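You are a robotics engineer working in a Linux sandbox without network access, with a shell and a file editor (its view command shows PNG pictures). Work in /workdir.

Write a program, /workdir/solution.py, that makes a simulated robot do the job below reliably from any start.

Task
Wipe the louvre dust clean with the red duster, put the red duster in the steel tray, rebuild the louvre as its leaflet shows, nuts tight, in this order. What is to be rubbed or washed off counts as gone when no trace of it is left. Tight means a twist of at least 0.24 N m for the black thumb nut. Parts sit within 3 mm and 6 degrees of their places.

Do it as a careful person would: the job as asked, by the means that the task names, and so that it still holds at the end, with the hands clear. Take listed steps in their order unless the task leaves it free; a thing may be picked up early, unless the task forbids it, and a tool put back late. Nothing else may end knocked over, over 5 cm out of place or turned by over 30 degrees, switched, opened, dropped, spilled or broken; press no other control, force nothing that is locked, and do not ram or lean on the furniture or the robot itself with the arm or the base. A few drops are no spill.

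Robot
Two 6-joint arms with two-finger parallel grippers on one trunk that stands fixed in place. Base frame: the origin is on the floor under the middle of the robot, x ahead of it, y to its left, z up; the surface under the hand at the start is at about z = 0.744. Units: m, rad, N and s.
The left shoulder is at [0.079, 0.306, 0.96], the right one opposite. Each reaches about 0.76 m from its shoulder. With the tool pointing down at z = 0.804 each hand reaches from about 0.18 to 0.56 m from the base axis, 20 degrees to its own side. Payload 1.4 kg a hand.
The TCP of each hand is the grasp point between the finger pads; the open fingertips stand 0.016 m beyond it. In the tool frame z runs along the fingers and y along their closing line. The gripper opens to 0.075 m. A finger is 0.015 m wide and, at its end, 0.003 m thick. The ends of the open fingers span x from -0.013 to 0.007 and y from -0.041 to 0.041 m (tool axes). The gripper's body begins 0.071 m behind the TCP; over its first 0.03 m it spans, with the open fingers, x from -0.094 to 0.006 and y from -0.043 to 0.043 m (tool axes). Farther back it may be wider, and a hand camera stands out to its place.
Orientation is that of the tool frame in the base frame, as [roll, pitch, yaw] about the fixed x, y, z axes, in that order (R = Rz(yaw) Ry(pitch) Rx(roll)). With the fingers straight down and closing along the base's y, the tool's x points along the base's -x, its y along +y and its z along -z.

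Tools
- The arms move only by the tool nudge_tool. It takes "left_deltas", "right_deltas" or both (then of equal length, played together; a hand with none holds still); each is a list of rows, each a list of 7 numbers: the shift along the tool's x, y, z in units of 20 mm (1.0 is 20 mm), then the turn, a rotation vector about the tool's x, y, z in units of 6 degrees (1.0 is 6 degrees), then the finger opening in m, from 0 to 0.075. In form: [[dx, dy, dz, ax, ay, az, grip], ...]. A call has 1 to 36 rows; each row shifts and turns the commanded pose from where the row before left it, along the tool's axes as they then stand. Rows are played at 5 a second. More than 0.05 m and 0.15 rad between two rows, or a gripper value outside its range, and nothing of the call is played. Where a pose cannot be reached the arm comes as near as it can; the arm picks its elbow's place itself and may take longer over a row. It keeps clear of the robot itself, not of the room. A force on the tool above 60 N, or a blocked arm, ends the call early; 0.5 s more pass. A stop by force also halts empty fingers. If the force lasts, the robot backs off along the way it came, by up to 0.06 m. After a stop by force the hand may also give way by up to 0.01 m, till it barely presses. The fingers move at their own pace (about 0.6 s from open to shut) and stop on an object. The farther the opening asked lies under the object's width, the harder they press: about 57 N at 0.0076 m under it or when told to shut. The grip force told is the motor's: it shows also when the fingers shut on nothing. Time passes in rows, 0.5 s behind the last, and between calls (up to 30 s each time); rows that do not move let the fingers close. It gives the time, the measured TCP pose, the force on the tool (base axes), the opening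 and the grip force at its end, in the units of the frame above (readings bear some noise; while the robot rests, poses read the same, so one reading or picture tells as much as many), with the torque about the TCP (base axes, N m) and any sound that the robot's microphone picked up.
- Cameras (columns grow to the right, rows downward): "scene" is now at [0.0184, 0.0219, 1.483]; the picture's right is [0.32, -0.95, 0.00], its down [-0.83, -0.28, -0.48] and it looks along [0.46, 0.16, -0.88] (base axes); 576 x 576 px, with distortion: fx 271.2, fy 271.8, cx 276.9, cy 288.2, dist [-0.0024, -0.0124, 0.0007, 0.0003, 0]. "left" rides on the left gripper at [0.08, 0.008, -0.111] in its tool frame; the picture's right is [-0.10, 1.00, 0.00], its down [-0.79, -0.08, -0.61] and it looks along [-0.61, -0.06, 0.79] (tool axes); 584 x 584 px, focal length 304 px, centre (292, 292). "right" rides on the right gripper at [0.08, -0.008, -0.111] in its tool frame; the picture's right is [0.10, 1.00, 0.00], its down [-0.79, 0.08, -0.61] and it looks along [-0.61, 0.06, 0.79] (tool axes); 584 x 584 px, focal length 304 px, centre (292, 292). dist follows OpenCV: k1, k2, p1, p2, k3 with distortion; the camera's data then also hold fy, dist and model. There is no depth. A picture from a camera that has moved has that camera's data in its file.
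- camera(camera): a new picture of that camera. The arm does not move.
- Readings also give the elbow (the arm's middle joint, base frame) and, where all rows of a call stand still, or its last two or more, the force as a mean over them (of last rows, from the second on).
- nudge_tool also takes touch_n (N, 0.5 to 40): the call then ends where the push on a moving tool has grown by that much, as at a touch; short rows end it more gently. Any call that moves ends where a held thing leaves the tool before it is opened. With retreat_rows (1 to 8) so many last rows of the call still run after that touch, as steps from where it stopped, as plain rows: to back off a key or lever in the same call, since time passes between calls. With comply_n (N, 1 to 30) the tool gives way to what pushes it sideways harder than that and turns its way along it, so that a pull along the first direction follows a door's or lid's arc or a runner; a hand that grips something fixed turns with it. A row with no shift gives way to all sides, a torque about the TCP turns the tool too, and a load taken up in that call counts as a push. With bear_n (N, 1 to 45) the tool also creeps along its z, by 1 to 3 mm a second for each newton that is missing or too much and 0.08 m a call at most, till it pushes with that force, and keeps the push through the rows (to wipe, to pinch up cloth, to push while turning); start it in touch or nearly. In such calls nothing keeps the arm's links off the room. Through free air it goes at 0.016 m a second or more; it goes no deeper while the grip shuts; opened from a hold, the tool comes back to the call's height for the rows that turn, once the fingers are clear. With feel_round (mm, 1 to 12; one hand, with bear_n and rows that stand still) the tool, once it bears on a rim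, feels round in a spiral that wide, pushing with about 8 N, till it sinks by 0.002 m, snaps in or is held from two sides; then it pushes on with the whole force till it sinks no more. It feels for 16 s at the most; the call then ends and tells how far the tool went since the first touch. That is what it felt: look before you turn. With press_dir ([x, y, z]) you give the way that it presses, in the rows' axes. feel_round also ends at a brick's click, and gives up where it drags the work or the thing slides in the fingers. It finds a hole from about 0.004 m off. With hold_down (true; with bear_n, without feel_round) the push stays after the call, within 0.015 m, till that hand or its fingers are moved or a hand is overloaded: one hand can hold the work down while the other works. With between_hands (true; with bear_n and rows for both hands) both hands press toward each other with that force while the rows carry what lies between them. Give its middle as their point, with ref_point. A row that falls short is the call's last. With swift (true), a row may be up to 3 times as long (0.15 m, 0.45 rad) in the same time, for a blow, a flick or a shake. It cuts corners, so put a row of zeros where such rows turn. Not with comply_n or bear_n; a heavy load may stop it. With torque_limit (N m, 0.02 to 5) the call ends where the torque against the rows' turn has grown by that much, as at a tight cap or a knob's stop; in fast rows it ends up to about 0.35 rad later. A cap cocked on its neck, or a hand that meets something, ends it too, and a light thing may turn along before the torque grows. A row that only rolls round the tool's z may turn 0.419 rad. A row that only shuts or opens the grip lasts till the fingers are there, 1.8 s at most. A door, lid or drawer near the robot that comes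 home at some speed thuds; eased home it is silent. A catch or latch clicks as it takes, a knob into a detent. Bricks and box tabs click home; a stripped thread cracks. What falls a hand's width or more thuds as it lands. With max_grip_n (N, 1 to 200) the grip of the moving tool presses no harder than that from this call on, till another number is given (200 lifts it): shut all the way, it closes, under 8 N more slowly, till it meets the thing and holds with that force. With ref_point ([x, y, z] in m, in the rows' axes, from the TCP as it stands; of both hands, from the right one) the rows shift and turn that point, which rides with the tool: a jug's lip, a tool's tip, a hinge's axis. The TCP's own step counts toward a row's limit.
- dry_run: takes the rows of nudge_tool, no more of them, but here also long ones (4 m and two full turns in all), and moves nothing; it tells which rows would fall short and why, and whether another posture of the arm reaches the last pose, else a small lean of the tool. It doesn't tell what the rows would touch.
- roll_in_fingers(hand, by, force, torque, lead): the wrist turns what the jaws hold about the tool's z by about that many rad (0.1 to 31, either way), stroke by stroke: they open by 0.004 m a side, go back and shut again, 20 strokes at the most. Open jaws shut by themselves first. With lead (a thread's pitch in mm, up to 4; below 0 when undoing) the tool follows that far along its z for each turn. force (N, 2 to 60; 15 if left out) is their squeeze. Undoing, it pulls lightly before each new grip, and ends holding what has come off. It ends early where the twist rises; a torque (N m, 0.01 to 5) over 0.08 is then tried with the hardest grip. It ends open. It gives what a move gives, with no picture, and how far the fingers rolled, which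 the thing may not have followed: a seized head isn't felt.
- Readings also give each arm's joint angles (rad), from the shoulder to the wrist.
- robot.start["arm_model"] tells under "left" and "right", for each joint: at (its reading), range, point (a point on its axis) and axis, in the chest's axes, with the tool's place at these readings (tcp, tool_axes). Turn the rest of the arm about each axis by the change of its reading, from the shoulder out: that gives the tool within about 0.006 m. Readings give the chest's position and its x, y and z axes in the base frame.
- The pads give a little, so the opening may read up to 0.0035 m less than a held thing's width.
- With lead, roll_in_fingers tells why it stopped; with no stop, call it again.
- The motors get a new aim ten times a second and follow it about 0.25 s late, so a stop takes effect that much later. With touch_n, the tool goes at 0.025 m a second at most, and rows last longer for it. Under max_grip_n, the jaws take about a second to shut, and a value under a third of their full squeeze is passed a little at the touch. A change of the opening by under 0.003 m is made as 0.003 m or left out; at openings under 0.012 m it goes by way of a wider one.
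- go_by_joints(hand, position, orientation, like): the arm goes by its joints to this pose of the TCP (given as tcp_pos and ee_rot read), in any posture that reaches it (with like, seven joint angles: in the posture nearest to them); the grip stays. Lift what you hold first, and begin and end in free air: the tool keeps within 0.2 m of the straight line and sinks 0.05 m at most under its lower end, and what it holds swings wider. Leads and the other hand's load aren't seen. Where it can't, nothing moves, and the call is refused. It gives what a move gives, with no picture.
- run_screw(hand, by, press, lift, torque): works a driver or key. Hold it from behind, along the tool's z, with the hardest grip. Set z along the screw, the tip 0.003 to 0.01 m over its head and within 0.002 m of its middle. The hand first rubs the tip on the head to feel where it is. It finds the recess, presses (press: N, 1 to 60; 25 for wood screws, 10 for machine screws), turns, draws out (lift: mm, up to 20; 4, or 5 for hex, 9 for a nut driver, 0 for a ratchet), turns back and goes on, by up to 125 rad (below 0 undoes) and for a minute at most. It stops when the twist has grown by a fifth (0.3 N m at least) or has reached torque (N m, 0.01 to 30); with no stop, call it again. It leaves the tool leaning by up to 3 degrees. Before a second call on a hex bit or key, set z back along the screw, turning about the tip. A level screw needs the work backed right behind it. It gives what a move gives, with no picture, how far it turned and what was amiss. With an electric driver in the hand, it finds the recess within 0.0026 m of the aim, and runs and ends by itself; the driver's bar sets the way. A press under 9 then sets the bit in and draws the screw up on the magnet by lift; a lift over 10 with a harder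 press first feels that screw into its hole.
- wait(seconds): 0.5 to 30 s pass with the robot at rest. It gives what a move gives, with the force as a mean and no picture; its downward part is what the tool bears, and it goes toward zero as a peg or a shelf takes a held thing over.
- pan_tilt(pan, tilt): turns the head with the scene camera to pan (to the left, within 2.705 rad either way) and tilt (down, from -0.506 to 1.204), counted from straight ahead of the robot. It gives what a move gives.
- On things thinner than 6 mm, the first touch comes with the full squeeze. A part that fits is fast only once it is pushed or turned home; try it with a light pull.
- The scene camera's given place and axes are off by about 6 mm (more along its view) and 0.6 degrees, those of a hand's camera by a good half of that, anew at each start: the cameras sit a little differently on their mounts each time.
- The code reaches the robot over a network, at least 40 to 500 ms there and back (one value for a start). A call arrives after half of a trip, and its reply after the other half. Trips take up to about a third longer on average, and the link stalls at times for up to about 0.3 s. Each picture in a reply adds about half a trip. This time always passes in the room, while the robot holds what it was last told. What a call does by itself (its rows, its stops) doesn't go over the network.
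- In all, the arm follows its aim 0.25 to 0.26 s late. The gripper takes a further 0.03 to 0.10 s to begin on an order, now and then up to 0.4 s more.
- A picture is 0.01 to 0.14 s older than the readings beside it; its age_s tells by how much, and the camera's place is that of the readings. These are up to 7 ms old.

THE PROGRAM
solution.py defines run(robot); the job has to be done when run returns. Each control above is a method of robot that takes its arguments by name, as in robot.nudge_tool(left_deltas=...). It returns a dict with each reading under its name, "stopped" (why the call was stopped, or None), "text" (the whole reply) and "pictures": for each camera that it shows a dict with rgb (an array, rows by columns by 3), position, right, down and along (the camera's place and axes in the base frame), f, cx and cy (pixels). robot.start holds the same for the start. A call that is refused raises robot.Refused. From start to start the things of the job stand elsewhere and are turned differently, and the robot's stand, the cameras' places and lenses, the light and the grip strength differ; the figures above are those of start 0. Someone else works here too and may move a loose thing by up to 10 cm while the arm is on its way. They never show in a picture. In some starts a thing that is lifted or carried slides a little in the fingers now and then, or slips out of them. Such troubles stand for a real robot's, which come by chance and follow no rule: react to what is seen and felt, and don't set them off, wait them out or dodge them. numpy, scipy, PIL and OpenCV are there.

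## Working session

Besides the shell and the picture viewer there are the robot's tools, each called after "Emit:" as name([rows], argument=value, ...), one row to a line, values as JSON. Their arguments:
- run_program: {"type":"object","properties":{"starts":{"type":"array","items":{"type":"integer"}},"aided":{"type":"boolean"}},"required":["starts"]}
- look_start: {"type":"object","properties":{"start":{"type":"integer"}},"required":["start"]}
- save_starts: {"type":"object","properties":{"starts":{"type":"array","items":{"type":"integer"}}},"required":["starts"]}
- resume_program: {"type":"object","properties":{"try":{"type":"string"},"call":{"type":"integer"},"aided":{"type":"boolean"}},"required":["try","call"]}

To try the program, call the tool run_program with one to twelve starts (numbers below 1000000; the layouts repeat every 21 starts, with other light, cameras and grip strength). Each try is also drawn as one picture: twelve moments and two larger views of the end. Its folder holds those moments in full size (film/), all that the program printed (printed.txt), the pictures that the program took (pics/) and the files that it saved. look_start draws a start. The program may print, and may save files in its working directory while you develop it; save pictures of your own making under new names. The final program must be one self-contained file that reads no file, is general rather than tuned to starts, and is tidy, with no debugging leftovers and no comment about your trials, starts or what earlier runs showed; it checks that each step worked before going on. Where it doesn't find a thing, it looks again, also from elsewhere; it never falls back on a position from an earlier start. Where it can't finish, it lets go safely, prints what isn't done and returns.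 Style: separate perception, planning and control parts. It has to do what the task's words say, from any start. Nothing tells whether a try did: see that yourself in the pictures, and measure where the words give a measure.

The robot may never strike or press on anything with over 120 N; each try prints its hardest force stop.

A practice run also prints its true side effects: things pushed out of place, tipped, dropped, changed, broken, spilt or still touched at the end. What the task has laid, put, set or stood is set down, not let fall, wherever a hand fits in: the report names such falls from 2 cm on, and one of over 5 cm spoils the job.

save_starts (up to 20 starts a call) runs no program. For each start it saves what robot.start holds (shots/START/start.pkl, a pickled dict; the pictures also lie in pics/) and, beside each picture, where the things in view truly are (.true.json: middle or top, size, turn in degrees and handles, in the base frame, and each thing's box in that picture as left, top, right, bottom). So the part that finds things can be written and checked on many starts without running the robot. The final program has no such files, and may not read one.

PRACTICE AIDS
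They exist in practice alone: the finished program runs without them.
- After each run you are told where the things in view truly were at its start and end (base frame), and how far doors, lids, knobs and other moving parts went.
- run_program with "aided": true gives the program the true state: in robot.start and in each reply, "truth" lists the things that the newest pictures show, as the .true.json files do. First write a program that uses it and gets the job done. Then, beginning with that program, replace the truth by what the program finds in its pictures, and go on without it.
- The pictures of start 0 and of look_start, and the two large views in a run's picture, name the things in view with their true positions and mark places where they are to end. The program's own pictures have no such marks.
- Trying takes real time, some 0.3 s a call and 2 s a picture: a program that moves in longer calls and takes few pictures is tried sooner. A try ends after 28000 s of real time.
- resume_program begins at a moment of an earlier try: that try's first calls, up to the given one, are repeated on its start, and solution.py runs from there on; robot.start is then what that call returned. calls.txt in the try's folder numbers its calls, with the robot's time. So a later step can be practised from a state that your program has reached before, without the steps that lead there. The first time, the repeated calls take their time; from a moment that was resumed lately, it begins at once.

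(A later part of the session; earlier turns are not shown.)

Emit:
run_program(starts=[195], aided=true)

```text
start 195: the program ran to its end; ended at 659 s after 378 calls; force stops 0; side effects: none; picture: runs/059_start195/film.png
truly, at the start (base frame, m): red duster middle [0.532, -0.454, 0.756], its own corners [[0.594, -0.426, 0.737], [0.457, -0.475, 0.737], [0.511, -0.527, 0.738], [0.527, -0.385, 0.74]], 28% lying open; louvre dust middle [0.54, -0.12, 0.773], turned -97.0 degrees; steel tray top [0.346, -0.575, 0.74], turned -109.0 degrees; washed vane middle [0.419, 0.227, 0.757], turned -93.0 degrees; washed vane middle [0.418, 0.201, 0.757], turned -93.0 degrees; washed vane middle [0.417, 0.175, 0.757], turned -93.0 degrees; washed vane middle [0.415, 0.149, 0.757], turned -93.0 degrees; washed vane middle [0.414, 0.123, 0.757], turned -93.0 degrees; washed vane middle [0.337, -0.334, 0.757], turned -94.0 degrees; washed vane middle [0.336, -0.36, 0.757], turned -94.0 degrees; washed vane middle [0.334, -0.386, 0.757], turned -94.0 degrees; washed vane middle [0.332, -0.412, 0.757], turned -94.0 degrees; tie bar middle [0.598, -0.135, 0.744], turned -103.0 degrees; trim strip middle [0.6, 0.343, 0.751], turned -6.0 degrees; trim strip middle [0.593, 0.283, 0.751], turned -6.0 degrees; black thumb nut middle [0.388, -0.04, 0.743], turned 30.0 degrees
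truly, at the end (base frame, m): red duster middle [0.354, -0.575, 0.756], its own corners [[0.415, -0.587, 0.743], [0.309, -0.509, 0.741], [0.325, -0.593, 0.741], [0.367, -0.525, 0.744]], 21% lying open; steel tray top [0.346, -0.575, 0.74], turned -109.0 degrees; washed vane middle [0.422, 0.007, 0.759], turned -97.0 degrees; washed vane middle [0.419, -0.021, 0.759], turned -97.0 degrees; washed vane middle [0.415, -0.048, 0.759], turned -97.0 degrees; washed vane middle [0.412, -0.076, 0.759], turned -97.0 degrees; washed vane middle [0.408, -0.104, 0.759], turned -97.0 degrees; washed vane middle [0.405, -0.132, 0.759], turned -97.0 degrees; washed vane middle [0.401, -0.159, 0.759], turned -97.0 degrees; washed vane middle [0.398, -0.187, 0.759], turned -97.0 degrees; washed vane middle [0.395, -0.215, 0.759], turned -97.0 degrees; tie bar middle [0.407, -0.105, 0.773], turned -97.0 degrees; trim strip middle [0.6, 0.343, 0.751], turned -6.0 degrees; trim strip middle [0.593, 0.283, 0.751], turned -6.0 degrees; black thumb nut middle [0.477, -0.494, 0.743], turned -31.0 degrees; black thumb nut middle [0.668, -0.102, 0.743], turned 77.0 degrees
```

```bash
cd /workdir && ./lg 059_start195 338 400 | cut -c1-260; P=runs/058_start195/pics; python dev/mont.py v/a.png 3 0.85 0 $P/394_right.png $P/403_right.png $P/420_right.png $P/440_right.png $P/447_right.png $P/457_right.png $P/472_right.png $P/506_right.png $P/554_right.png; sed -n 340,400p runs/058_start195/calls.txt | awk '{printf "%s:%s:%s ",$1,$2,substr($4,1,3)}'
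```

```text
341  seen [0 1.9]
341 sits True ['true' ([1 -110.8 -14.0] 1)]
341 == fitting the tie bar t 593.3 real 1226
344 stock bar(193-7) [1 1 2 0 1 4]
344 grasp right 1.33 [186.5 -80.5 -15.3] yaw 84.6 tilt 20.0 roll 0.0 -> [0 -74.2 12.1] yaw 90.0 tilt 20.0 roll 0.0 |[-0.4 -1.1 0.3] 0.8
348 fingers 0.009 51.1
353 held True fit 42/55/164 [0 0.1 0 0.3 0 -0] ['true' ([-0.4 -16.3 19.0] 0)] mine [-0.8 -15.7 19.7 89.7]
357  poise [0.2 0.4 0.8 0.4]
369 laid True [4 2 6] [5 -1 5] [-2 0 3] [-2 0 1] [-1 0 1] [-2 1 1]
377  seen [0.1 1.4]
377 sits True ['true' ([-0.3 -0.2 0.0] 0)]
377 == finish t 649.9 real 1292
378 PRINT The job is done.
378 END t 659.0 real 1298 left 0
340:611.7:nud 341:613.7:nud 342:615.3:nud 343:616.2:go_ 344:616.5:cam 345:618.8:nud 346:619.8:go_ 347:620.0:cam 348:625.0:nud 349:625.9:go_ 350:626.1:cam 351:629.5:nud 352:631.0:nud 353:632.8:nud 354:633.9:nud 355:636.3:nud 356:639.1:nud 357:640.0:go_ 358:641.6:nud 359:641.8:cam 360:644.0:nud 361:646.5:nud 362:648.1:nud 363:649.4:nud 364:651.0:nud 365:652.5:nud 366:654.1:nud 367:655.7:nud 368:657.2:nud 369:658.7:nud 370:660.3:nud 371:662.4:nud 372:663.6:nud 373:664.6:go_ 374:666.3:nud 375:666.5:cam 376:668.7:nud 377:670.2:nud 378:671.5:nud 379:673.1:nud 380:674.5:nud 381:676.0:nud 382:677.4:nud 383:678.9:nud 384:680.6:nud 385:682.1:nud 386:683.6:nud 387:685.2:nud 388:686.8:nud 389:688.3:nud 390:690.4:nud 391:693.1:nud 392:694.0:go_ 393:695.6:nud 394:695.8:cam 395:697.5:nud 396:699.2:nud 397:700.6:nud 398:702.3:nud 399:704.5:nud 400:705.4:go_ 
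```

View /workdir/v/a.png

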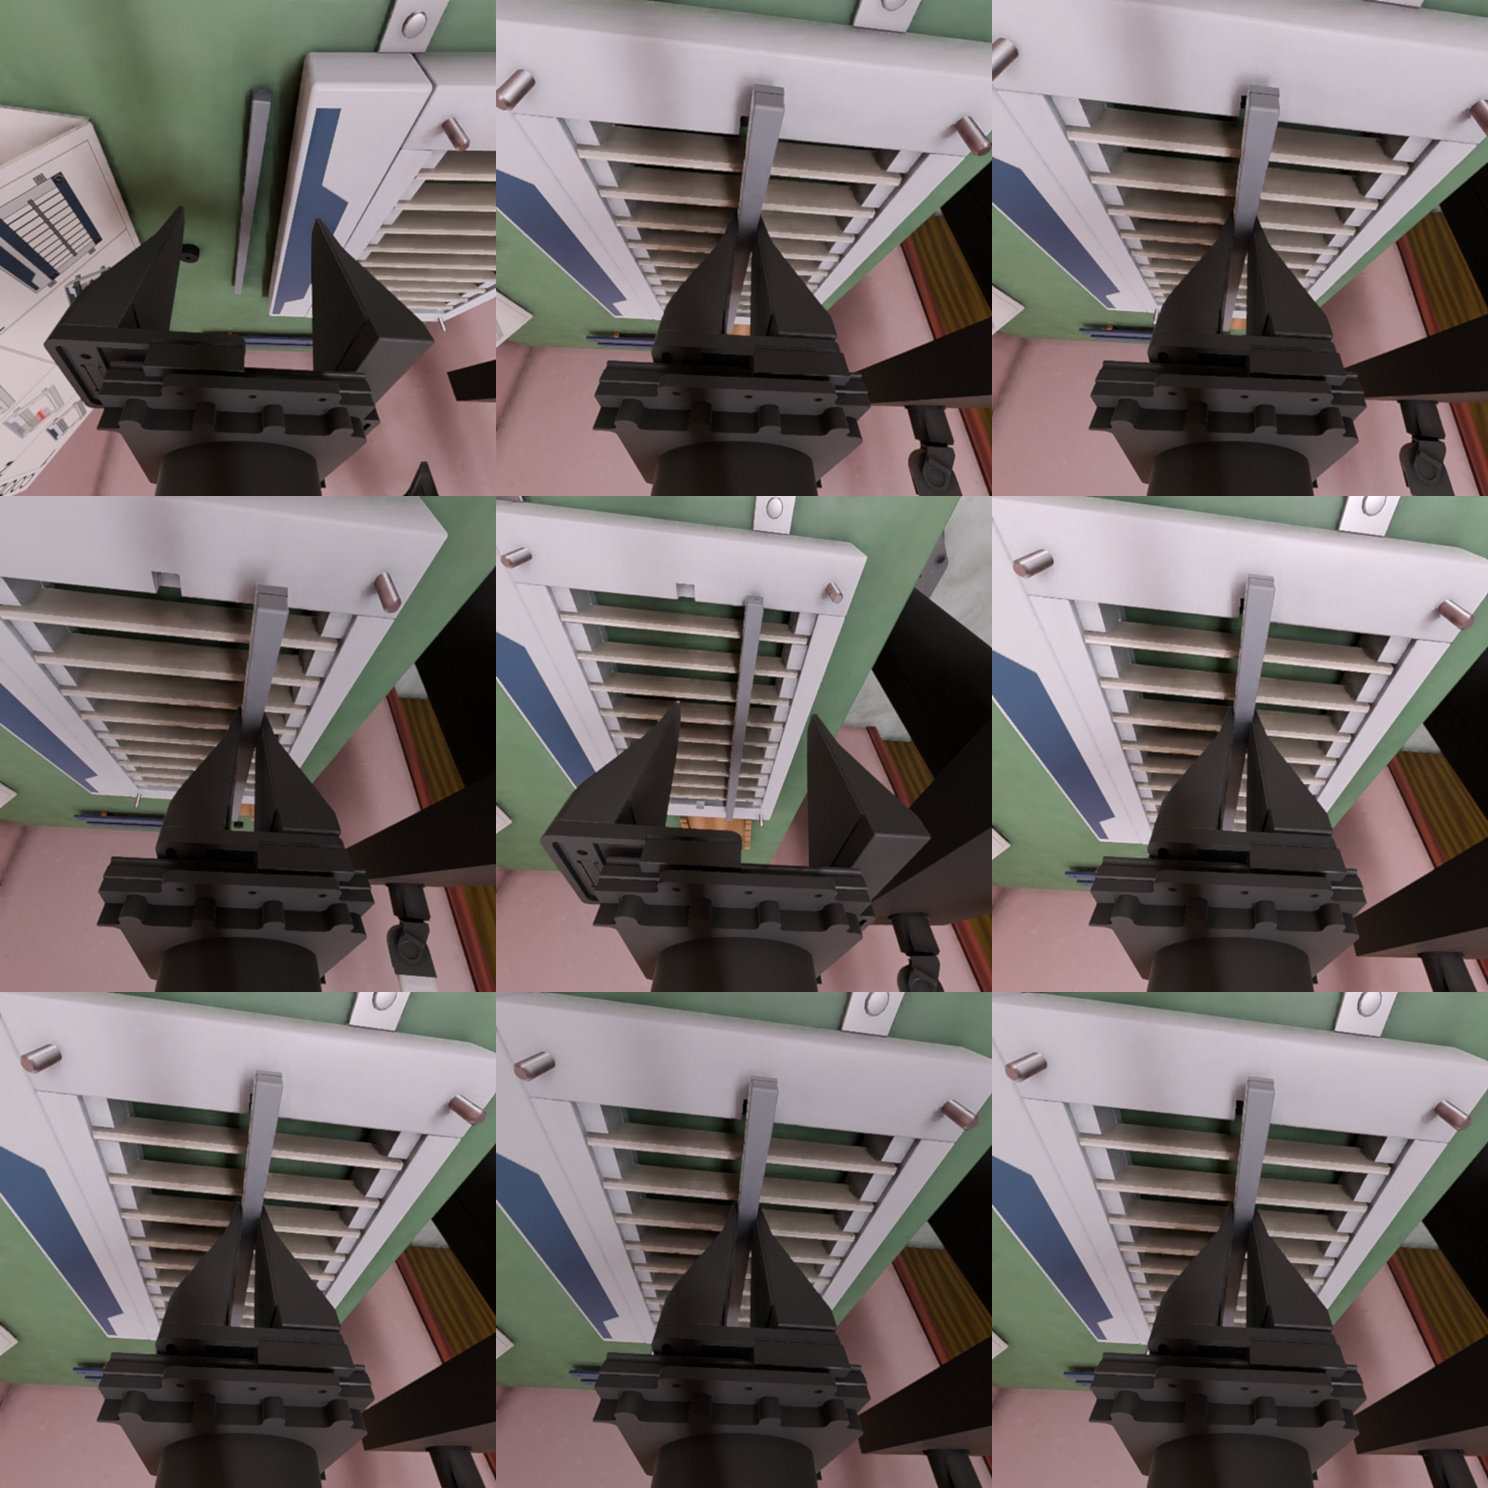

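```bash
cd /workdir && sed -n 325,348p runs/058_start195/calls.txt | awk '{printf "%s:%s:%s ",$1,$2,substr($4,1,3)}'; echo; sed -n 318,345p runs/059_start195/calls.txt | awk '{printf "%s:%s:%s ",$1,$2,substr($4,1,3)}'; ls runs/059_start195/*.pkl | tr '\n' ' '
cat > dev/x5.py <<'E'
_restore=restore
def restore(robot):
    job=_restore(robot)
    for arm in job.workplace.arms:
        arm.take(robot.start);LOG('aim off',arm.name,(untwist(inv(arm.aim)@arm.reading)*SC).round(1))
        if not arm.parked: arm.aim=arm.reading;arm.anchor()
    return job
_mv=BarLayer.move
def _move(s,a,b):
    _mv(s,a,b);w=_H['job'].workplace
    LOG('   mv',(place_of(inv(s.pocket)@s.arm.tool@s.corner)*[1,-s.side,1]/MM).round(1),TRUE(w,'tie bar',0*UP),'mine',(place_of(s.arm.tool@_H['job'].fitter.in_hand@pose([0,0,-.008]))*1000).round(1),s.arm.force)
BarLayer.move=_move
before(BarLayer,'lay_in',lambda s:LOG('vanes',[TRUE(_H['job'].workplace,'vane',np.array([0,v,-.014]))[1:] for v in SLOTS]))
E
python dev/build.py log.py job.py x5.py "RESUME=('059_start195',341)"
```

```text
325:588.4:go_ 326:588.6:cam 327:591.6:nud 328:592.9:nud 329:595.1:nud 330:596.2:nud 331:598.5:nud 332:601.8:nud 333:602.7:go_ 334:604.1:nud 335:604.3:cam 336:605.9:nud 337:607.5:nud 338:609.0:nud 339:610.4:nud 340:611.7:nud 341:613.7:nud 342:615.3:nud 343:616.2:go_ 344:616.5:cam 345:618.8:nud 346:619.8:go_ 347:620.0:cam 348:625.0:nud 
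318:559.8:nud 319:561.1:nud 320:563.1:nud 321:564.2:nud 322:566.5:nud 323:569.8:nud 324:570.7:go_ 325:572.1:nud 326:572.3:cam 327:573.9:nud 328:576.5:nud 329:578.0:nud 330:579.4:nud 331:580.9:nud 332:582.5:nud 333:584.0:nud 334:585.4:nud 335:587.1:nud 336:588.7:nud 337:589.6:go_ 338:589.9:cam 339:592.3:nud 340:593.3:go_ 341:593.5:cam 342:598.3:nud 343:599.2:go_ 344:599.5:cam 345:602.8:nud runs/059_start195/data.pkl runs/059_start195/state0.pkl runs/059_start195/state133.pkl runs/059_start195/state162.pkl runs/059_start195/state186.pkl runs/059_start195/state213.pkl runs/059_start195/state239.pkl runs/059_start195/state265.pkl runs/059_start195/state290.pkl runs/059_start195/state314.pkl runs/059_start195/state341.pkl runs/059_start195/state377.pkl runs/059_start195/state45.pkl runs/059_start195/state5.pkl runs/059_start195/state54.pkl runs/059_start195/state98.pkl 
```

Emit:
resume_program(try="058_start195", call=347, aided=true)

```text
start 195: the program ran to its end; ended at 892 s after 175 calls; force stops 0; side effects: none; picture: runs/060_start195/film.png
truly, at the start (base frame, m): red duster middle [0.532, -0.454, 0.756], its own corners [[0.594, -0.426, 0.737], [0.457, -0.475, 0.737], [0.511, -0.527, 0.738], [0.527, -0.385, 0.74]], 28% lying open; louvre dust middle [0.54, -0.12, 0.773], turned -97.0 degrees; steel tray top [0.346, -0.575, 0.74], turned -109.0 degrees; washed vane middle [0.419, 0.227, 0.757], turned -93.0 degrees; washed vane middle [0.418, 0.201, 0.757], turned -93.0 degrees; washed vane middle [0.417, 0.175, 0.757], turned -93.0 degrees; washed vane middle [0.415, 0.149, 0.757], turned -93.0 degrees; washed vane middle [0.414, 0.123, 0.757], turned -93.0 degrees; washed vane middle [0.337, -0.334, 0.757], turned -94.0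 degrees; washed vane middle [0.336, -0.36, 0.757], turned -94.0 degrees; washed vane middle [0.334, -0.386, 0.757], turned -94.0 degrees; washed vane middle [0.332, -0.412, 0.757], turned -94.0 degrees; tie bar middle [0.598, -0.135, 0.744], turned -103.0 degrees; trim strip middle [0.6, 0.343, 0.751], turned -6.0 degrees; trim strip middle [0.593, 0.283, 0.751], turned -6.0 degrees; black thumb nut middle [0.388, -0.04, 0.743], turned 30.0 degrees
truly, at the end (base frame, m): red duster middle [0.352, -0.576, 0.757], its own corners [[0.414, -0.588, 0.744], [0.28, -0.516, 0.741], [0.298, -0.576, 0.742], [0.378, -0.527, 0.744]], 23% lying open; louvre dust middle [0.54, -0.12, 0.773], turned -97.0 degrees; steel tray top [0.346, -0.575, 0.74], turned -109.0 degrees; washed vane middle [0.423, 0.007, 0.759], turned -97.0 degrees; washed vane middle [0.419, -0.021, 0.759], turned -97.0 degrees; washed vane middle [0.416, -0.048, 0.759], turned -97.0 degrees; washed vane middle [0.411, -0.076, 0.759], turned -97.0 degrees; washed vane middle [0.408, -0.104, 0.759], turned -97.0 degrees; washed vane middle [0.405, -0.131, 0.759], turned -97.0 degrees; washed vane middle [0.402, -0.159, 0.759], turned -97.0 degrees; washed vane middle [0.398, -0.187, 0.759], turned -97.0 degrees; washed vane middle [0.395, -0.215, 0.759], turned -97.0 degrees; tie bar middle [0.368, -0.1, 0.78], turned -97.0 degrees; trim strip middle [0.6, 0.343, 0.751], turned -6.0 degrees; trim strip middle [0.593, 0.283, 0.751], turned -6.0 degrees; black thumb nut middle [0.477, -0.493, 0.743], turned -31.0 degrees
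```

```bash
cd /workdir && ./lg 060_start195 338 420 | cut -c1-330 | head -70
```

```text
341 aim off left [-0.3 0.1 -0.2 -3.2 -1.2 1.1]
341 aim off right [0.6 0.6 0.3 0.3 -0.8 2.3]
342 == fitting the tie bar t 621.1 real 1164
345 stock bar(193-7) [1 1 2 0 1 4]
345 grasp right 1.33 [186.5 -80.5 -15.3] yaw 84.6 tilt 20.0 roll 0.0 -> [0 -74.2 12.1] yaw 90.0 tilt 20.0 roll 0.0 |[-1.1 0.1 0.8] 0.4
349  MOVED bar [189 -5] by [-2 0 1] 0
349 fingers 0.0092 50.9
354 held True fit 48/56/164 [0 0.5 -0.1 0.2 -0.1 -0] ['true' ([0.7 -17.2 19.0] 1)] mine [0.9 -18.6 19.9 89.6]
354 vanes [[([2 113 -14.0] 0)] [([1.4 84.7 -14.0] 0)] [([1.7 57.5 -14.0] 0)] [([0.1 29.1 -14.0] 0)] [([0.5 1 -14.0] 0)] [([0.8 -26.2 -14.0] 0)] [([1.2 -54.4 -14.0] 0)] [([0.6 -82.6 -14.0] 0)] [([1 -110.8 -14.0] 0)]]
359  poise [-0.1 0.4 -1.2 0.4]
360  mv [4.7 5.1 9.6] ['true' ([4 5.4 18.0] 13)] mine [3.4 4 17.9] [-1.8 -0.6 4.6]
361  mv [4.5 4.7 9.3] ['true' ([4 5.4 17.0] 14)] mine [3.6 3.8 17.5] [0.7 -0.7 5.6]
362  SLID bar [3 0 3] tilt 14 h 17
362  mv [2.4 5.4 9.2] ['true' ([3 5.3 18.0] 14)] mine [3.7 1.7 17.5] [-0.7 2.6 8]
363  mv [2.3 6.2 10.5] ['true' ([6.1 4.7 18.0] 5)] mine [7 1.6 18.8] [-2.3 0.8 7.8]
364  mv [2 6.5 10.6] ['true' ([5 5.5 12.0] 3)] mine [6.5 1.9 12.2] [-1.3 1.3 6.8]
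365  mv [1.6 6.7 10.4] ['true' ([5 5.5 12.0] 3)] mine [6.6 1.5 12.2] [-0.8 2.4 7.5]
365 laid False [5 5 10] [5 5 9] [2 5 9] [2 6 10] [2 7 11] [2 7 10]
365 TROUBLE the tie bar does not go into its seat |[-2.2 -0.6 -2.2] -1.9
370 held True fit 47/53/164 [0 0.2 0 0.5 -0.1 0.1] ['true' ([-3.1 -10.6 17.0] 1)] mine [-2.9 -12.1 18.4 90.6]
370 vanes [[([2 113 -14.0] 0)] [([1.4 84.7 -14.0] 0)] [([1.7 57.5 -14.0] 0)] [([0.1 29.1 -14.0] 0)] [([0.5 1 -14.0] 0)] [([0.8 -26.2 -14.0] 0)] [([1.2 -54.4 -14.0] 0)] [([0.6 -82.6 -14.0] 0)] [([1 -110.8 -14.0] 0)]]
371  SLID bar [-4 -1 -2] tilt 13 h 36
374  poise [-0.1 -0.8 -0.8 -0.3]
375  mv [3.1 3.2 9.3] ['true' ([3.3 3.3 17.0] 13)] mine [2.7 2.5 16.9] [-3.6 -0.9 6.1]
376  mv [4.2 2.6 9.4] ['true' ([3.3 3.3 16.0] 14)] mine [2.1 3.5 16.9] [0.4 0.1 5.7]
377  mv [1.7 3.4 8.8] ['true' ([2.3 3.2 16.0] 14)] mine [2.7 1.1 16.4] [-2 3.2 8.8]
378  mv [2.3 3.8 10.2] ['true' ([4.3 3.4 17.0] 4)] mine [4.7 1.7 17.3] [-2.1 1.9 8]
379  mv [2.1 4.1 10.8] ['true' ([4.3 3.4 11.0] 2)] mine [4.9 2 12] [-0.5 1.4 6.8]
380  mv [1.8 4.3 10.4] ['true' ([5.3 3.5 11.0] 2)] mine [5.2 1.7 11.9] [-1.1 2.9 8.8]
380 laid False [3 3 9] [4 3 9] [2 3 9] [2 4 10] [2 4 11] [2 4 10]
380 TROUBLE the tie bar does not go into its seat |[-1.7 -0.4 -2] -1.7
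385 held True fit 42/53/164 [0 0.2 0 0.6 0 0.1] ['true' ([-39.8 -15 31.0] 1)] mine [-39.1 -16 32.1 89.7] |[0.2 -0.1 4.9] 6.8
392 grasp right 0.36 [-40.6 -71.7 21.5] yaw 89.7 tilt 9.9 roll -0.3 -> [0 -72.4 12.5] yaw 90.0 tilt 10.0 roll 0.0 |[-0.1 0.1 0.2] 1.0
396 fingers 0.009 50.5
401 held True fit 32/45/164 [0 0.1 0 0.3 0 0] ['true' ([-2.7 -13.5 18.0] 0)] mine [-2.9 -14.2 19.3 90.3]
401 vanes [[([2 113 -14.0] 0)] [([1.4 84.7 -14.0] 0)] [([1.7 57.5 -14.0] 0)] [([0.1 29.1 -14.0] 0)] [([0.5 1 -14.0] 0)] [([0.8 -26.2 -14.0] 0)] [([1.2 -54.4 -14.0] 0)] [([0.6 -82.6 -14.0] 0)] [([1 -110.8 -14.0] 0)]]
405  poise [-0.2 0.4 -0.3 0.5]
406  mv [3.9 2.7 7.6] ['true' ([2.3 3.2 14.0] 13)] mine [1.2 3.2 15.7] [-0.5 -0.1 3.9]
407  mv [3.7 2.3 6.9] ['true' ([2.3 3.2 13.0] 13)] mine [1.1 3.1 14.6] [1.5 0.7 3]
408  mv [1.2 3.2 6.9] ['true' ([1.3 3.1 14.0] 14)] mine [1 0.6 14.9] [-0.1 2.7 4]
409  mv [1.2 2.3 8.4] ['true' ([2.4 2.2 15.0] 3)] mine [2.5 0.5 15.9] [-1.9 1.1 7]
410  mv [0.5 2.8 8.5] ['true' ([2.4 2.2 8.0] 1)] mine [2.6 0.5 9.3] [-1.5 1.1 6.7]
411  mv [0 3.1 8.5] ['true' ([2.4 2.2 8.0] 1)] mine [3.3 -0.1 9.3] [-1.4 3.4 6.7]
411 laid False [4 3 8] [4 2 7] [1 3 7] [1 2 8] [1 3 8] [0 3 9]
411 TROUBLE the tie bar does not go into its seat |[-2.2 -0.6 -2.1] -1.0
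416 held True fit 37/47/164 [0 0.2 0 0.3 -0.1 0] ['true' ([-0.8 -13.3 17.0] 0)] mine [-0.4 -13.7 18.7 89.9]
416 vanes [[([2 113 -14.0] 0)] [([1.4 84.7 -14.0] 0)] [([1.7 57.5 -14.0] 0)] [([0.1 29.1 -14.0] 0)] [([0.5 1 -14.0] 0)] [([0.8 -26.2 -14.0] 0)] [([1.2 -54.4 -14.0] 0)] [([0.6 -82.6 -14.0] 0)] [([1 -110.8 -14.0] 0)]]
420  poise [0.1 0.3 -0.1 0.4]
```

```bash
cd /workdir && ls && wc -l src/* && grep -n "class BarLayer" -A140 src/85_handling.py
```

```text
bl
dev
hs
keep
lg
log.txt
nt
pics
runs
shots
sm
solution.py
sp
src
src_027
src_033b
st
start0
stp
tl.py
v
   174 src/10_geometry.py
   220 src/20_shapes.py
   356 src/30_pictures.py
    92 src/40_calibration.py
   291 src/50_finding.py
   124 src/55_strays.py
   133 src/60_room.py
   270 src/65_grasps.py
   193 src/70_arm.py
   255 src/80_cell.py
   592 src/85_handling.py
   175 src/90_job.py
  2875 total
300:class BarLayer:
301-    """Lays the tie bar in. One lower corner leads: it has room in the near pocket, and is slid to that pocket's walls.
302-
303-    A stance tells how far the corner is from the end wall, the side wall and the floor (mm), how the bar is rolled
304-    and pitched about it (degrees), and how hard it pushes toward the end wall, the side wall and the floor (N).
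305-    """
306-
307-    STANCES = np.array([(4.5, 4, 13, 12, 3, 0, 0, 0),
308-                        (4.5, 4, 6, 12, 3, 0, 0, 3),
309-                        (4.5, 0, 5, 12, 3, 0, 4, 5),
310-                        (0, 0, 4, 12, 3, 5, 2, 6),
311-                        (0, 0, 0, 0, 3, 2, 2, 5),
312-                        (0, 0, 0, 0, 0.5, 4, 0, 4),
313-                        (-2, 0, 0, 0, 0.5, 5, 0, 2)])
314-
315-    def __init__(self, arm, goal, in_hand):
316-        self.arm, self.side = arm, np.sign(place_of(inv(goal) @ arm.calibration.root)[1])
317-        corner = pose(BAR.size * [-0.5, 0.5 * self.side, -1])
318-        self.pocket, self.corner = goal @ corner, in_hand @ corner
319-
320-    def tools(self, stances):
321-        turns = rot_about(1, -stances[..., 4] * DEG) @ rot_about(0, -self.side * stances[..., 3] * DEG)
322-        return self.pocket @ pose(stances[..., :3] * [1, -self.side, 1] * MM, turns) @ inv(self.corner)
323-
324-    def move(self, start, end):
325-        stances = np.linspace(start, end, 5)[1:]
326-        forces = stances[:, 5:] * [-1, self.side, -1] @ self.pocket[:3, :3].T
327-        self.arm.play(self.arm.led(self.tools(stances)) + self.arm.strain(place_of(self.corner), forces))
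328-
329-    def lay_in(self):
330-        """Tells whether the near end went in. If so, the loosened fingers swing the bar so that its far end finds its pocket."""
331-        arm = self.arm
332-        arm.poise(self.tools(self.STANCES[0]), place_of(self.corner), SEATS[BAR].play)
333-        for start, end in zip(self.STANCES, self.STANCES[1:]):
334-            self.move(start, end)
335-        along, aside, up = place_of(inv(self.pocket) @ arm.tool @ self.corner) * [1, -self.side, 1] / MM
336-        if up > 6:
337-            return False
338-        arm.let_go(BAR.size[1] + 0.003)
339-        swings = [(along - 0.5 * i, aside + swing, up - 1, 0, 0.5, 0, 0, 0) for i, swing in enumerate((0, 9, 0, -5, -10, 0))]
340-        for start, end in zip(swings, swings[1:]):
341-            self.move(start, end)
342-        return True
343-
344-
345-class NutSetter:
346-    """Finds the stud with the nut's hole. The nut clings to the stud's top, so it hops from spot to spot and is seldom rubbed."""
347-
348-    SPOTS = np.vstack([(0, 0), circle(0.0016, count=6)[[0, 3, 1, 4, 2, 5]], circle(0.003, count=12)[[0, 6, 1, 7, 11, 5, 2, 8, 10, 4, 3, 9]]])
349-    HOP = np.array([22, 25, 27, 27, 26, 24, 22, 20, 18]) * MM
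350-    ON_STUD = 0.0025, 0.0088
351-
352-    def __init__(self, arm, tool, point):
353-        self.arm, self.tool, self.point = arm, tool, point
354-
355-    def miss(self):
356-        return (apply(self.arm.tool, [self.point]) - apply(self.tool, [self.point]))[0]
357-
358-    def sinks_at(self, spot, height=0.004):
359-        self.arm.press(shifted(self.tool, np.r_[spot, height]))
360-        return self.miss()[2] < self.ON_STUD[1]
361-
362-    def hop_to(self, spot):
363-        arm, tools = self.arm, raised(shifted(self.tool, np.r_[spot, 0]), self.HOP)
364-        rows = arm.led(np.array([raised(arm.tool, 0.006), *tools]))
365-        rows[1:] = np.where(arm.ROCKING, arm.calibration.joints(tools) + np.outer(arm.SETTLING, arm.ROCKING), rows[1:])
366-        arm.play(rows)
367-
368-    def seek(self):
369-        """Brings the nut over one spot after the other."""
370-        yield self.SPOTS[0]
371-        for spots in np.split(self.SPOTS[1:], 3):
372-            for spot in spots:
373-                self.hop_to(spot)
374-                yield spot
375-            self.arm.comb(raised(self.tool, self.miss()[2] + 0.001), self.point, 0.004)
376-            yield self.miss()[:2]
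377-
378-    def set_on(self):
379-        """Tells whether the nut has sunk onto the stud, and not beside it."""
380-        if not any(self.sinks_at(spot) for spot in self.seek()):
381-            return False
382-        return self.sinks_at(self.miss()[:2], 0.001) and self.miss()[2] > self.ON_STUD[0] and norm(self.miss()[:2]) < 0.006
383-
384-
385-class NutDriver:
386-    """Turns a nut down its stud stroke by stroke. The light grip slips before it could harm the thread."""
387-
388-    RUNNING_GRIP, TIGHTENING_GRIP = 20, 50
389-    SEATED, TIGHT = 0.14, 0.45
390-    ROW_TURN = 0.25
391-
392-    def __init__(self, workplace, nut):
393-        self.turning = min((Turning(workplace.room, arm, nut) for arm in workplace.arms),
394-                           key=lambda turning: turning.cost + 0.4 * turning.arm.parked)
395-        if np.isinf(self.turning.cost):
396-            raise Trouble("no hand can turn the nut")
397-        self.arm, self.yaw = self.turning.arm, (self.turning.first + self.turning.last) / 2
398-        workplace.use(self.arm)
399-        workplace.travel(self.arm, raised(self.turning.tools(self.yaw), HOVER), grip=Hand.OPEN)
400-        workplace.picture(self.arm)
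401-        self.arm.glide(raised(self.turning.tools(self.yaw), 0.025), Turning.OPENING, step=0.008)
402-        self.arm.settle(raised(self.turning.tools(self.yaw), 0.025), 0.002)
403-        self.arm.press(self.turning.tools(self.yaw))
404-
405-    def sweep(self, start, end):
406-        return np.linspace(start, end, int(abs(end - start) / self.ROW_TURN) + 2)[1:]
407-
408-    def offset(self):
409-        return norm(self.arm.miss(self.turning.tools(self.yaw))[3:] * [1, 1, 0.5])
410-
411-    def has_nut(self):
412-        return abs(self.arm.opening - NUT.size[1]) < 0.003 and self.offset() < 0.008
413-
414-    def turn(self, yaw, grip, **options):
415-        """Sets the fingers and goes round to a yaw. Tells whether it got there."""
416-        yaws = np.r_[self.yaw, self.sweep(self.yaw, yaw)]
417-        joints = np.vstack([self.arm.aimed_joints, self.arm.led(self.turning.tools(yaws))[1:]])
418-        arrived = self.arm.play(joints, grip, may_stop=True, swift=self.turning.upright, **options)
419-        self.yaw = min(yaws, key=lambda yaw: norm(self.arm.miss(self.turning.tools(yaw))[:3]))
420-        return arrived
421-
422-    def stroke(self, start, end, force):
423-        """Opens, goes round to the start, shuts and turns to the end. Tells whether the nut held back."""
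424-        self.turn(start, Turning.OPENING)
425-        if self.offset() > 0.0035:
426-            self.arm.anchor()
427-        return not self.turn(end, 0, max_grip_n=force) or self.arm.moment[2] > self.SEATED
428-
429-    def tighten(self):
430-        """Turns on in small steps with a firm grip. Tells whether the nut stood the twist that makes it tight."""
431-        start = min(self.turning.first, (self.turning.first + self.turning.last) / 2 + 0.35)
432-        self.stroke(start, start, self.TIGHTENING_GRIP)
433-        for _ in range(7):
434-            yaws = np.linspace(self.yaw, self.yaw - 0.11, 4)[1:]
435-            self.arm.play(self.arm.led(self.turning.tools(yaws)), may_stop=True)
436-            self.yaw = yaws[-1]
437-            if self.arm.moment[2] > self.TIGHT or not self.has_nut():
438-                return self.has_nut()
439-        return False
440-
```

```bash
cd /workdir && cat dev/x5.py && cat dev/job.py && ./lg 060_start195 338 380 | cut -c1-260
```

```text
_restore=restore
def restore(robot):
    job=_restore(robot)
    for arm in job.workplace.arms:
        arm.take(robot.start);LOG('aim off',arm.name,(untwist(inv(arm.aim)@arm.reading)*SC).round(1))
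        if not arm.parked: arm.aim=arm.reading;arm.anchor()
    return job
_mv=BarLayer.move
def _move(s,a,b):
    _mv(s,a,b);w=_H['job'].workplace
    LOG('   mv',(place_of(inv(s.pocket)@s.arm.tool@s.corner)*[1,-s.side,1]/MM).round(1),TRUE(w,'tie bar',0*UP),'mine',(place_of(s.arm.tool@_H['job'].fitter.in_hand@pose([0,0,-.008]))*1000).round(1),s.arm.force)
BarLayer.move=_move
before(BarLayer,'lay_in',lambda s:LOG('vanes',[TRUE(_H['job'].workplace,'vane',np.array([0,v,-.014]))[1:] for v in SLOTS]))
def before(cls,name,fn):
    f=getattr(cls,name)
    def g(self,*a,**k): fn(self,*a,**k);return f(self,*a,**k)
    setattr(cls,name,g)
_LF=[None]
wrap_method(Fit,'__init__',lambda f,r,*a,**k:_LF.__setitem__(0,f))
FT=lambda:f'fit {_LF[0].matched}/{_LF[0].seen}/{_LF[0].total} {(_LF[0].motion*SC).round(1)}'
Trouble.__init__=lambda s,*a:LOG('TROUBLE',*a)
wrap_method(Job,'do',lambda j,r,*a:r and LOG('SKIPPED',r))
before(Job,'do',lambda j,*a:checkpoint(j,j.robot,j.steps[0][0] if j.steps and a[0]!='finish' else 'finish'))
wrap_method(Workplace,'take_stock',lambda c,r,p,parts,*a:LOG('stock',' '.join(f'{t.part.name.split()[-1]}({t.place[0,3]*1000:.0f},{t.place[1,3]*1000:.0f})' for t in r),[len(c.room.all_of(P)) for P in Job.STOCK]))
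before(Fitter,'pick',lambda s,g:LOG('grasp',g.arm.name,round(g.cost,2),TL(g.tool),'->',TL(g.goal@g.hold)))
wrap_method(Arm,'set_fingers',lambda a,r,*x:LOG('fingers',a.opening,a.squeeze))
_KD=[]
wrap_method(Arm,'press',lambda a,r,T,**k:(LOG(' press',(a.miss(T)*SC).round(1)[3:],a.force[2]),_KD.append((a.name,a.q,a.aimed_joints,a.force,a.moment))))
before(Arm,'comb',lambda a,T,p,r:LOG('comb',r*1000))
wrap_method(Arm,'poise',lambda a,r,T,*x:LOG(' poise',(a.miss(T)*SC).round(1)[2:]))
wrap_method(Fitter,'carry',lambda s,r,h:LOG('held',r or 'UNSEEN',FT(),TRUE(s.workplace,s.grasp.thing.part.name,place_of(_LF[0].place)),'mine',P6(s.grasp.arm.tool@s.in_hand@pose([0,0,-s.grasp.thing.part.size[2]/2]))))
wrap_method(Fitter,'swing_onto_far_stud',lambda s,r,*a:LOG('swung',r,FT()))
wrap_method(Fitter,'work_in',lambda s,r,T,p,e:LOG('in',r,s.grasp.thing.part.name[-3:],((apply(s.grasp.arm.tool,[p])-apply(T,[p]))[0]@s.grasp.goal[:3,:3]*1000).round(1)))
wrap_method(Fitter,'is_caught',lambda s,r,*a:LOG('caught',r))
_H={}
wrap_method(NutSetter,'sinks_at',lambda s,r,*a:_H.__setitem__('pk',_H.get('pk',0)+1))
wrap_method(NutSetter,'set_on',lambda s,r:LOG('in',r,'nut',(s.miss()@_H['job'].fitter.grasp.goal[:3,:3]*1000).round(1),'pecks',_H.pop('pk')-1))
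wrap_method(BarLayer,'move',lambda s,r,*a:_H.setdefault('mv',[]).append((place_of(inv(s.pocket)@s.arm.tool@s.corner)*[1,-s.side,1]/MM).round().astype(int)))
wrap_method(BarLayer,'lay_in',lambda s,r:LOG('laid',r,*_H.pop('mv')[:6]))
def _slid(a,r,rep):
    j=_H.get('job');f=j and getattr(j,'fitter',None)
    if not(f and f.grasp and f.grasp.arm is a and f.in_hand is not None): return
    P=f.grasp.thing.part;c=apply(a.tool@f.in_hand,[[0,0,-P.size[2]/2]])[0]
    if _H.get('g') is not f.grasp: _H.update(g=f.grasp,p=None,lost=False)
    if a.grip>0: _H['lost']=True
    if not f.holding and a.opening<P.size[1] and not _H['lost']: LOG('  LOST',P.name,a.opening,(c*1000).round());_H['lost']=True
    ts=sorted([(apply(j.workplace.base,[t['centre']])[0],t) for t in rep.get('truth',[]) if P.name in t['name'] and 'centre' in t],key=lambda x:norm(x[0]-c))[:1]
    if ts and norm(ts[0][0]-c)<0.06 and f.holding:
        p=apply(inv(a.tool),[ts[0][0]-_OFF(j.workplace)])[0];p=apply(inv(f.grasp.hold@pose()) if 0 else f.grasp.hold,[p])[0]
        if _H['p'] is None: _H['p']=p
        elif norm(p-_H['p'])>0.0035: LOG('  SLID',P.name.split()[-1],((p-_H['p'])*1000).round(),'tilt',ts[0][1].get('tilt'),'h',round(c[2]*1000));_H['p']=p
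def _OFF(c):
    TRUE(c,'',0*UP) if not hasattr(c,'Fi') else 0
    return -apply(c.Fi@inv(c.base),[[0,0,0]])[0] if hasattr(c,'Fi') else 0
wrap_method(Arm,'take',_slid)
wrap_method(Fitter,'sits_right',lambda s,r,a,T,P,g,*x:LOG('sits',r,TRUE(s.workplace,P.name,place_of(g))))
wrap_method(Arm,'settle',lambda a,r,T,*x:'VERB' in globals() and LOG('  settle q',((a.q-a.calibration.joints(T))*1000).round(),'aim',((a.aimed_joints-a.calibration.joints(T))*1000).round(),'lag',(a.lag*1000).round()))
before(Arm,'drag',lambda a,T,w:LOG('drag',a.name,TL(T),w*1000))
def _far(j):
    j.workplace.find({NUT:1});n=max(j.room.all_of(NUT),key=lambda n:min(norm(place_of(n.place)-place_of(a.calibration.root)) for a in j.workplace.arms));j.fitter.take([n],[pose([*STUDS[0],0.019])]);j.fitter.put_aside()
Job.far=_far
_TW=[]
wrap_method(NutDriver,'offset',lambda s,r:r>.0035 and _TW.append('o%d'%round(r*1000)))
wrap_method(NutDriver,'stroke',lambda s,r,*a:_TW.append('S' if s.arm.stopped else round(float(s.arm.moment[2])*100)))
wrap_method(NutDriver,'tighten',lambda s,r:_TW.append('T%d'%round(s.arm.moment[2]*100)))
def _rd(s,r): LOG('driven',r,s.arm.name,round((s.turning.first-s.turning.last)/DEG),TL(s.turning.tools(0.))[-20:],*_TW);_TW.clear()
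wrap_method(NutDriver,'run_down',_rd)
before(Wiper,'take',lambda s,p:LOG('pinch',p.arm.name,round(p.cost,2),TL(p.tool),P6(p.cloth.place)))
wrap_method(Wiper,'wipe',lambda s,r,d:LOG('wiped',TL(s.arm.tool)))
wrap_method(Wiper,'dust_left',lambda s,r:LOG('dust left',r))
wrap_method(Cloth,'lies_in',lambda s,r,t,*x:LOG('in tray',r,(lambda l:((np.abs(l)<TRAY.size[:2]/2+0.008).all(1).mean().round(2),l.mean(0)*1000))(apply(inv(t.place),s.points)[:,:2])))
wrap_method(Workplace,'hunt',lambda s,r,ps,P,T:LOG('HUNT',P.name,P6(T),r is not None and (P6(r),r[2,:3].round(2)),TRUE(s,P.name,place_of(T if r is None else r))))
def _wrapf(name,after):
    f=globals()[name]
    def g(*a,**k):
        r=f(*a,**k);after(r,*a,**k);return r
    globals()[name]=g
_wrapf('dust_in',lambda r,p:LOG('dust',r[0].mean().round(2),r[1].sum()))
_wrapf('seated_place',lambda r,p,P,g,*a:LOG('  seen',r is not None and (untwist(inv(g)@r)*SC)[[1,5]].round(1)))
_wrapf('route',lambda r,*a:r[1]<0.003 and LOG('ROUTE GAP',round(r[1]*1000,1)))
def _loud(name):
    f=getattr(Job,name)
    def g(s,*a):
        try: return f(s,*a)
        except Trouble: raise
        except Exception: LOG('TROUBLE EXC',_tb.format_exc());raise
    setattr(Job,name,g)
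for _n in 'look_round wipe stow_duster clear_opening gather_nuts fit screw_on recover finish'.split(): _loud(_n)
def run(robot):
    robot=Spy(robot)
    try:
        job=restore(robot) or Job(robot)
        if 'STEPS' in globals(): job.steps=STEPS(job.steps)
        _H['job']=job
        job.run()
        while 'GOON' in globals() and job.steps and job.workplace: LOG('SKIPPED');job.run()
        LOG('END t',robot.t,'real',round(_time.time()-_T0),'left',len(job.steps))
    except Exception: LOG(_tb.format_exc());print(_tb.format_exc()[-200:])
    dump(robot,kd=_KD)
def _dustin(c,p,*a,**k):
    if 'fresh' not in _H: return
    _H['fresh'].add(a[0].name if a and isinstance(a[0],Arm) else 'scene')
    if len(_H['fresh'])==3:
        if any(t['name']=='louvre dust' for t in c.robot.last.get('truth',[])): LOG('  TRUEDUST',round(p.shows(BAND).mean(),2))
wrap_method(Workplace,'picture',_dustin);wrap_method(Workplace,'scene_picture',_dustin)
wrap_method(Wiper,'wipe',lambda s,r,*a:_H.__setitem__('fresh',set()))

341 aim off left [-0.3 0.1 -0.2 -3.2 -1.2 1.1]
341 aim off right [0.6 0.6 0.3 0.3 -0.8 2.3]
342 == fitting the tie bar t 621.1 real 1164
345 stock bar(193-7) [1 1 2 0 1 4]
345 grasp right 1.33 [186.5 -80.5 -15.3] yaw 84.6 tilt 20.0 roll 0.0 -> [0 -74.2 12.1] yaw 90.0 tilt 20.0 roll 0.0 |[-1.1 0.1 0.8] 0.4
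349  MOVED bar [189 -5] by [-2 0 1] 0
349 fingers 0.0092 50.9
354 held True fit 48/56/164 [0 0.5 -0.1 0.2 -0.1 -0] ['true' ([0.7 -17.2 19.0] 1)] mine [0.9 -18.6 19.9 89.6]
354 vanes [[([2 113 -14.0] 0)] [([1.4 84.7 -14.0] 0)] [([1.7 57.5 -14.0] 0)] [([0.1 29.1 -14.0] 0)] [([0.5 1 -14.0] 0)] [([0.8 -26.2 -14.0] 0)] [([1.2 -54.4 -14.0] 0)] [([0.6 -82.6 -14.0] 0)] [([1 -110.8 -14.0] 0)]]
359  poise [-0.1 0.4 -1.2 0.4]
360  mv [4.7 5.1 9.6] ['true' ([4 5.4 18.0] 13)] mine [3.4 4 17.9] [-1.8 -0.6 4.6]
361  mv [4.5 4.7 9.3] ['true' ([4 5.4 17.0] 14)] mine [3.6 3.8 17.5] [0.7 -0.7 5.6]
362  SLID bar [3 0 3] tilt 14 h 17
362  mv [2.4 5.4 9.2] ['true' ([3 5.3 18.0] 14)] mine [3.7 1.7 17.5] [-0.7 2.6 8]
363  mv [2.3 6.2 10.5] ['true' ([6.1 4.7 18.0] 5)] mine [7 1.6 18.8] [-2.3 0.8 7.8]
364  mv [2 6.5 10.6] ['true' ([5 5.5 12.0] 3)] mine [6.5 1.9 12.2] [-1.3 1.3 6.8]
365  mv [1.6 6.7 10.4] ['true' ([5 5.5 12.0] 3)] mine [6.6 1.5 12.2] [-0.8 2.4 7.5]
365 laid False [5 5 10] [5 5 9] [2 5 9] [2 6 10] [2 7 11] [2 7 10]
365 TROUBLE the tie bar does not go into its seat |[-2.2 -0.6 -2.2] -1.9
370 held True fit 47/53/164 [0 0.2 0 0.5 -0.1 0.1] ['true' ([-3.1 -10.6 17.0] 1)] mine [-2.9 -12.1 18.4 90.6]
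370 vanes [[([2 113 -14.0] 0)] [([1.4 84.7 -14.0] 0)] [([1.7 57.5 -14.0] 0)] [([0.1 29.1 -14.0] 0)] [([0.5 1 -14.0] 0)] [([0.8 -26.2 -14.0] 0)] [([1.2 -54.4 -14.0] 0)] [([0.6 -82.6 -14.0] 0)] [([1 -110.8 -14.0] 0)]]
371  SLID bar [-4 -1 -2] tilt 13 h 36
374  poise [-0.1 -0.8 -0.8 -0.3]
375  mv [3.1 3.2 9.3] ['true' ([3.3 3.3 17.0] 13)] mine [2.7 2.5 16.9] [-3.6 -0.9 6.1]
376  mv [4.2 2.6 9.4] ['true' ([3.3 3.3 16.0] 14)] mine [2.1 3.5 16.9] [0.4 0.1 5.7]
377  mv [1.7 3.4 8.8] ['true' ([2.3 3.2 16.0] 14)] mine [2.7 1.1 16.4] [-2 3.2 8.8]
378  mv [2.3 3.8 10.2] ['true' ([4.3 3.4 17.0] 4)] mine [4.7 1.7 17.3] [-2.1 1.9 8]
379  mv [2.1 4.1 10.8] ['true' ([4.3 3.4 11.0] 2)] mine [4.9 2 12] [-0.5 1.4 6.8]
380  mv [1.8 4.3 10.4] ['true' ([5.3 3.5 11.0] 2)] mine [5.2 1.7 11.9] [-1.1 2.9 8.8]
380 laid False [3 3 9] [4 3 9] [2 3 9] [2 4 10] [2 4 11] [2 4 10]
380 TROUBLE the tie bar does not go into its seat
```

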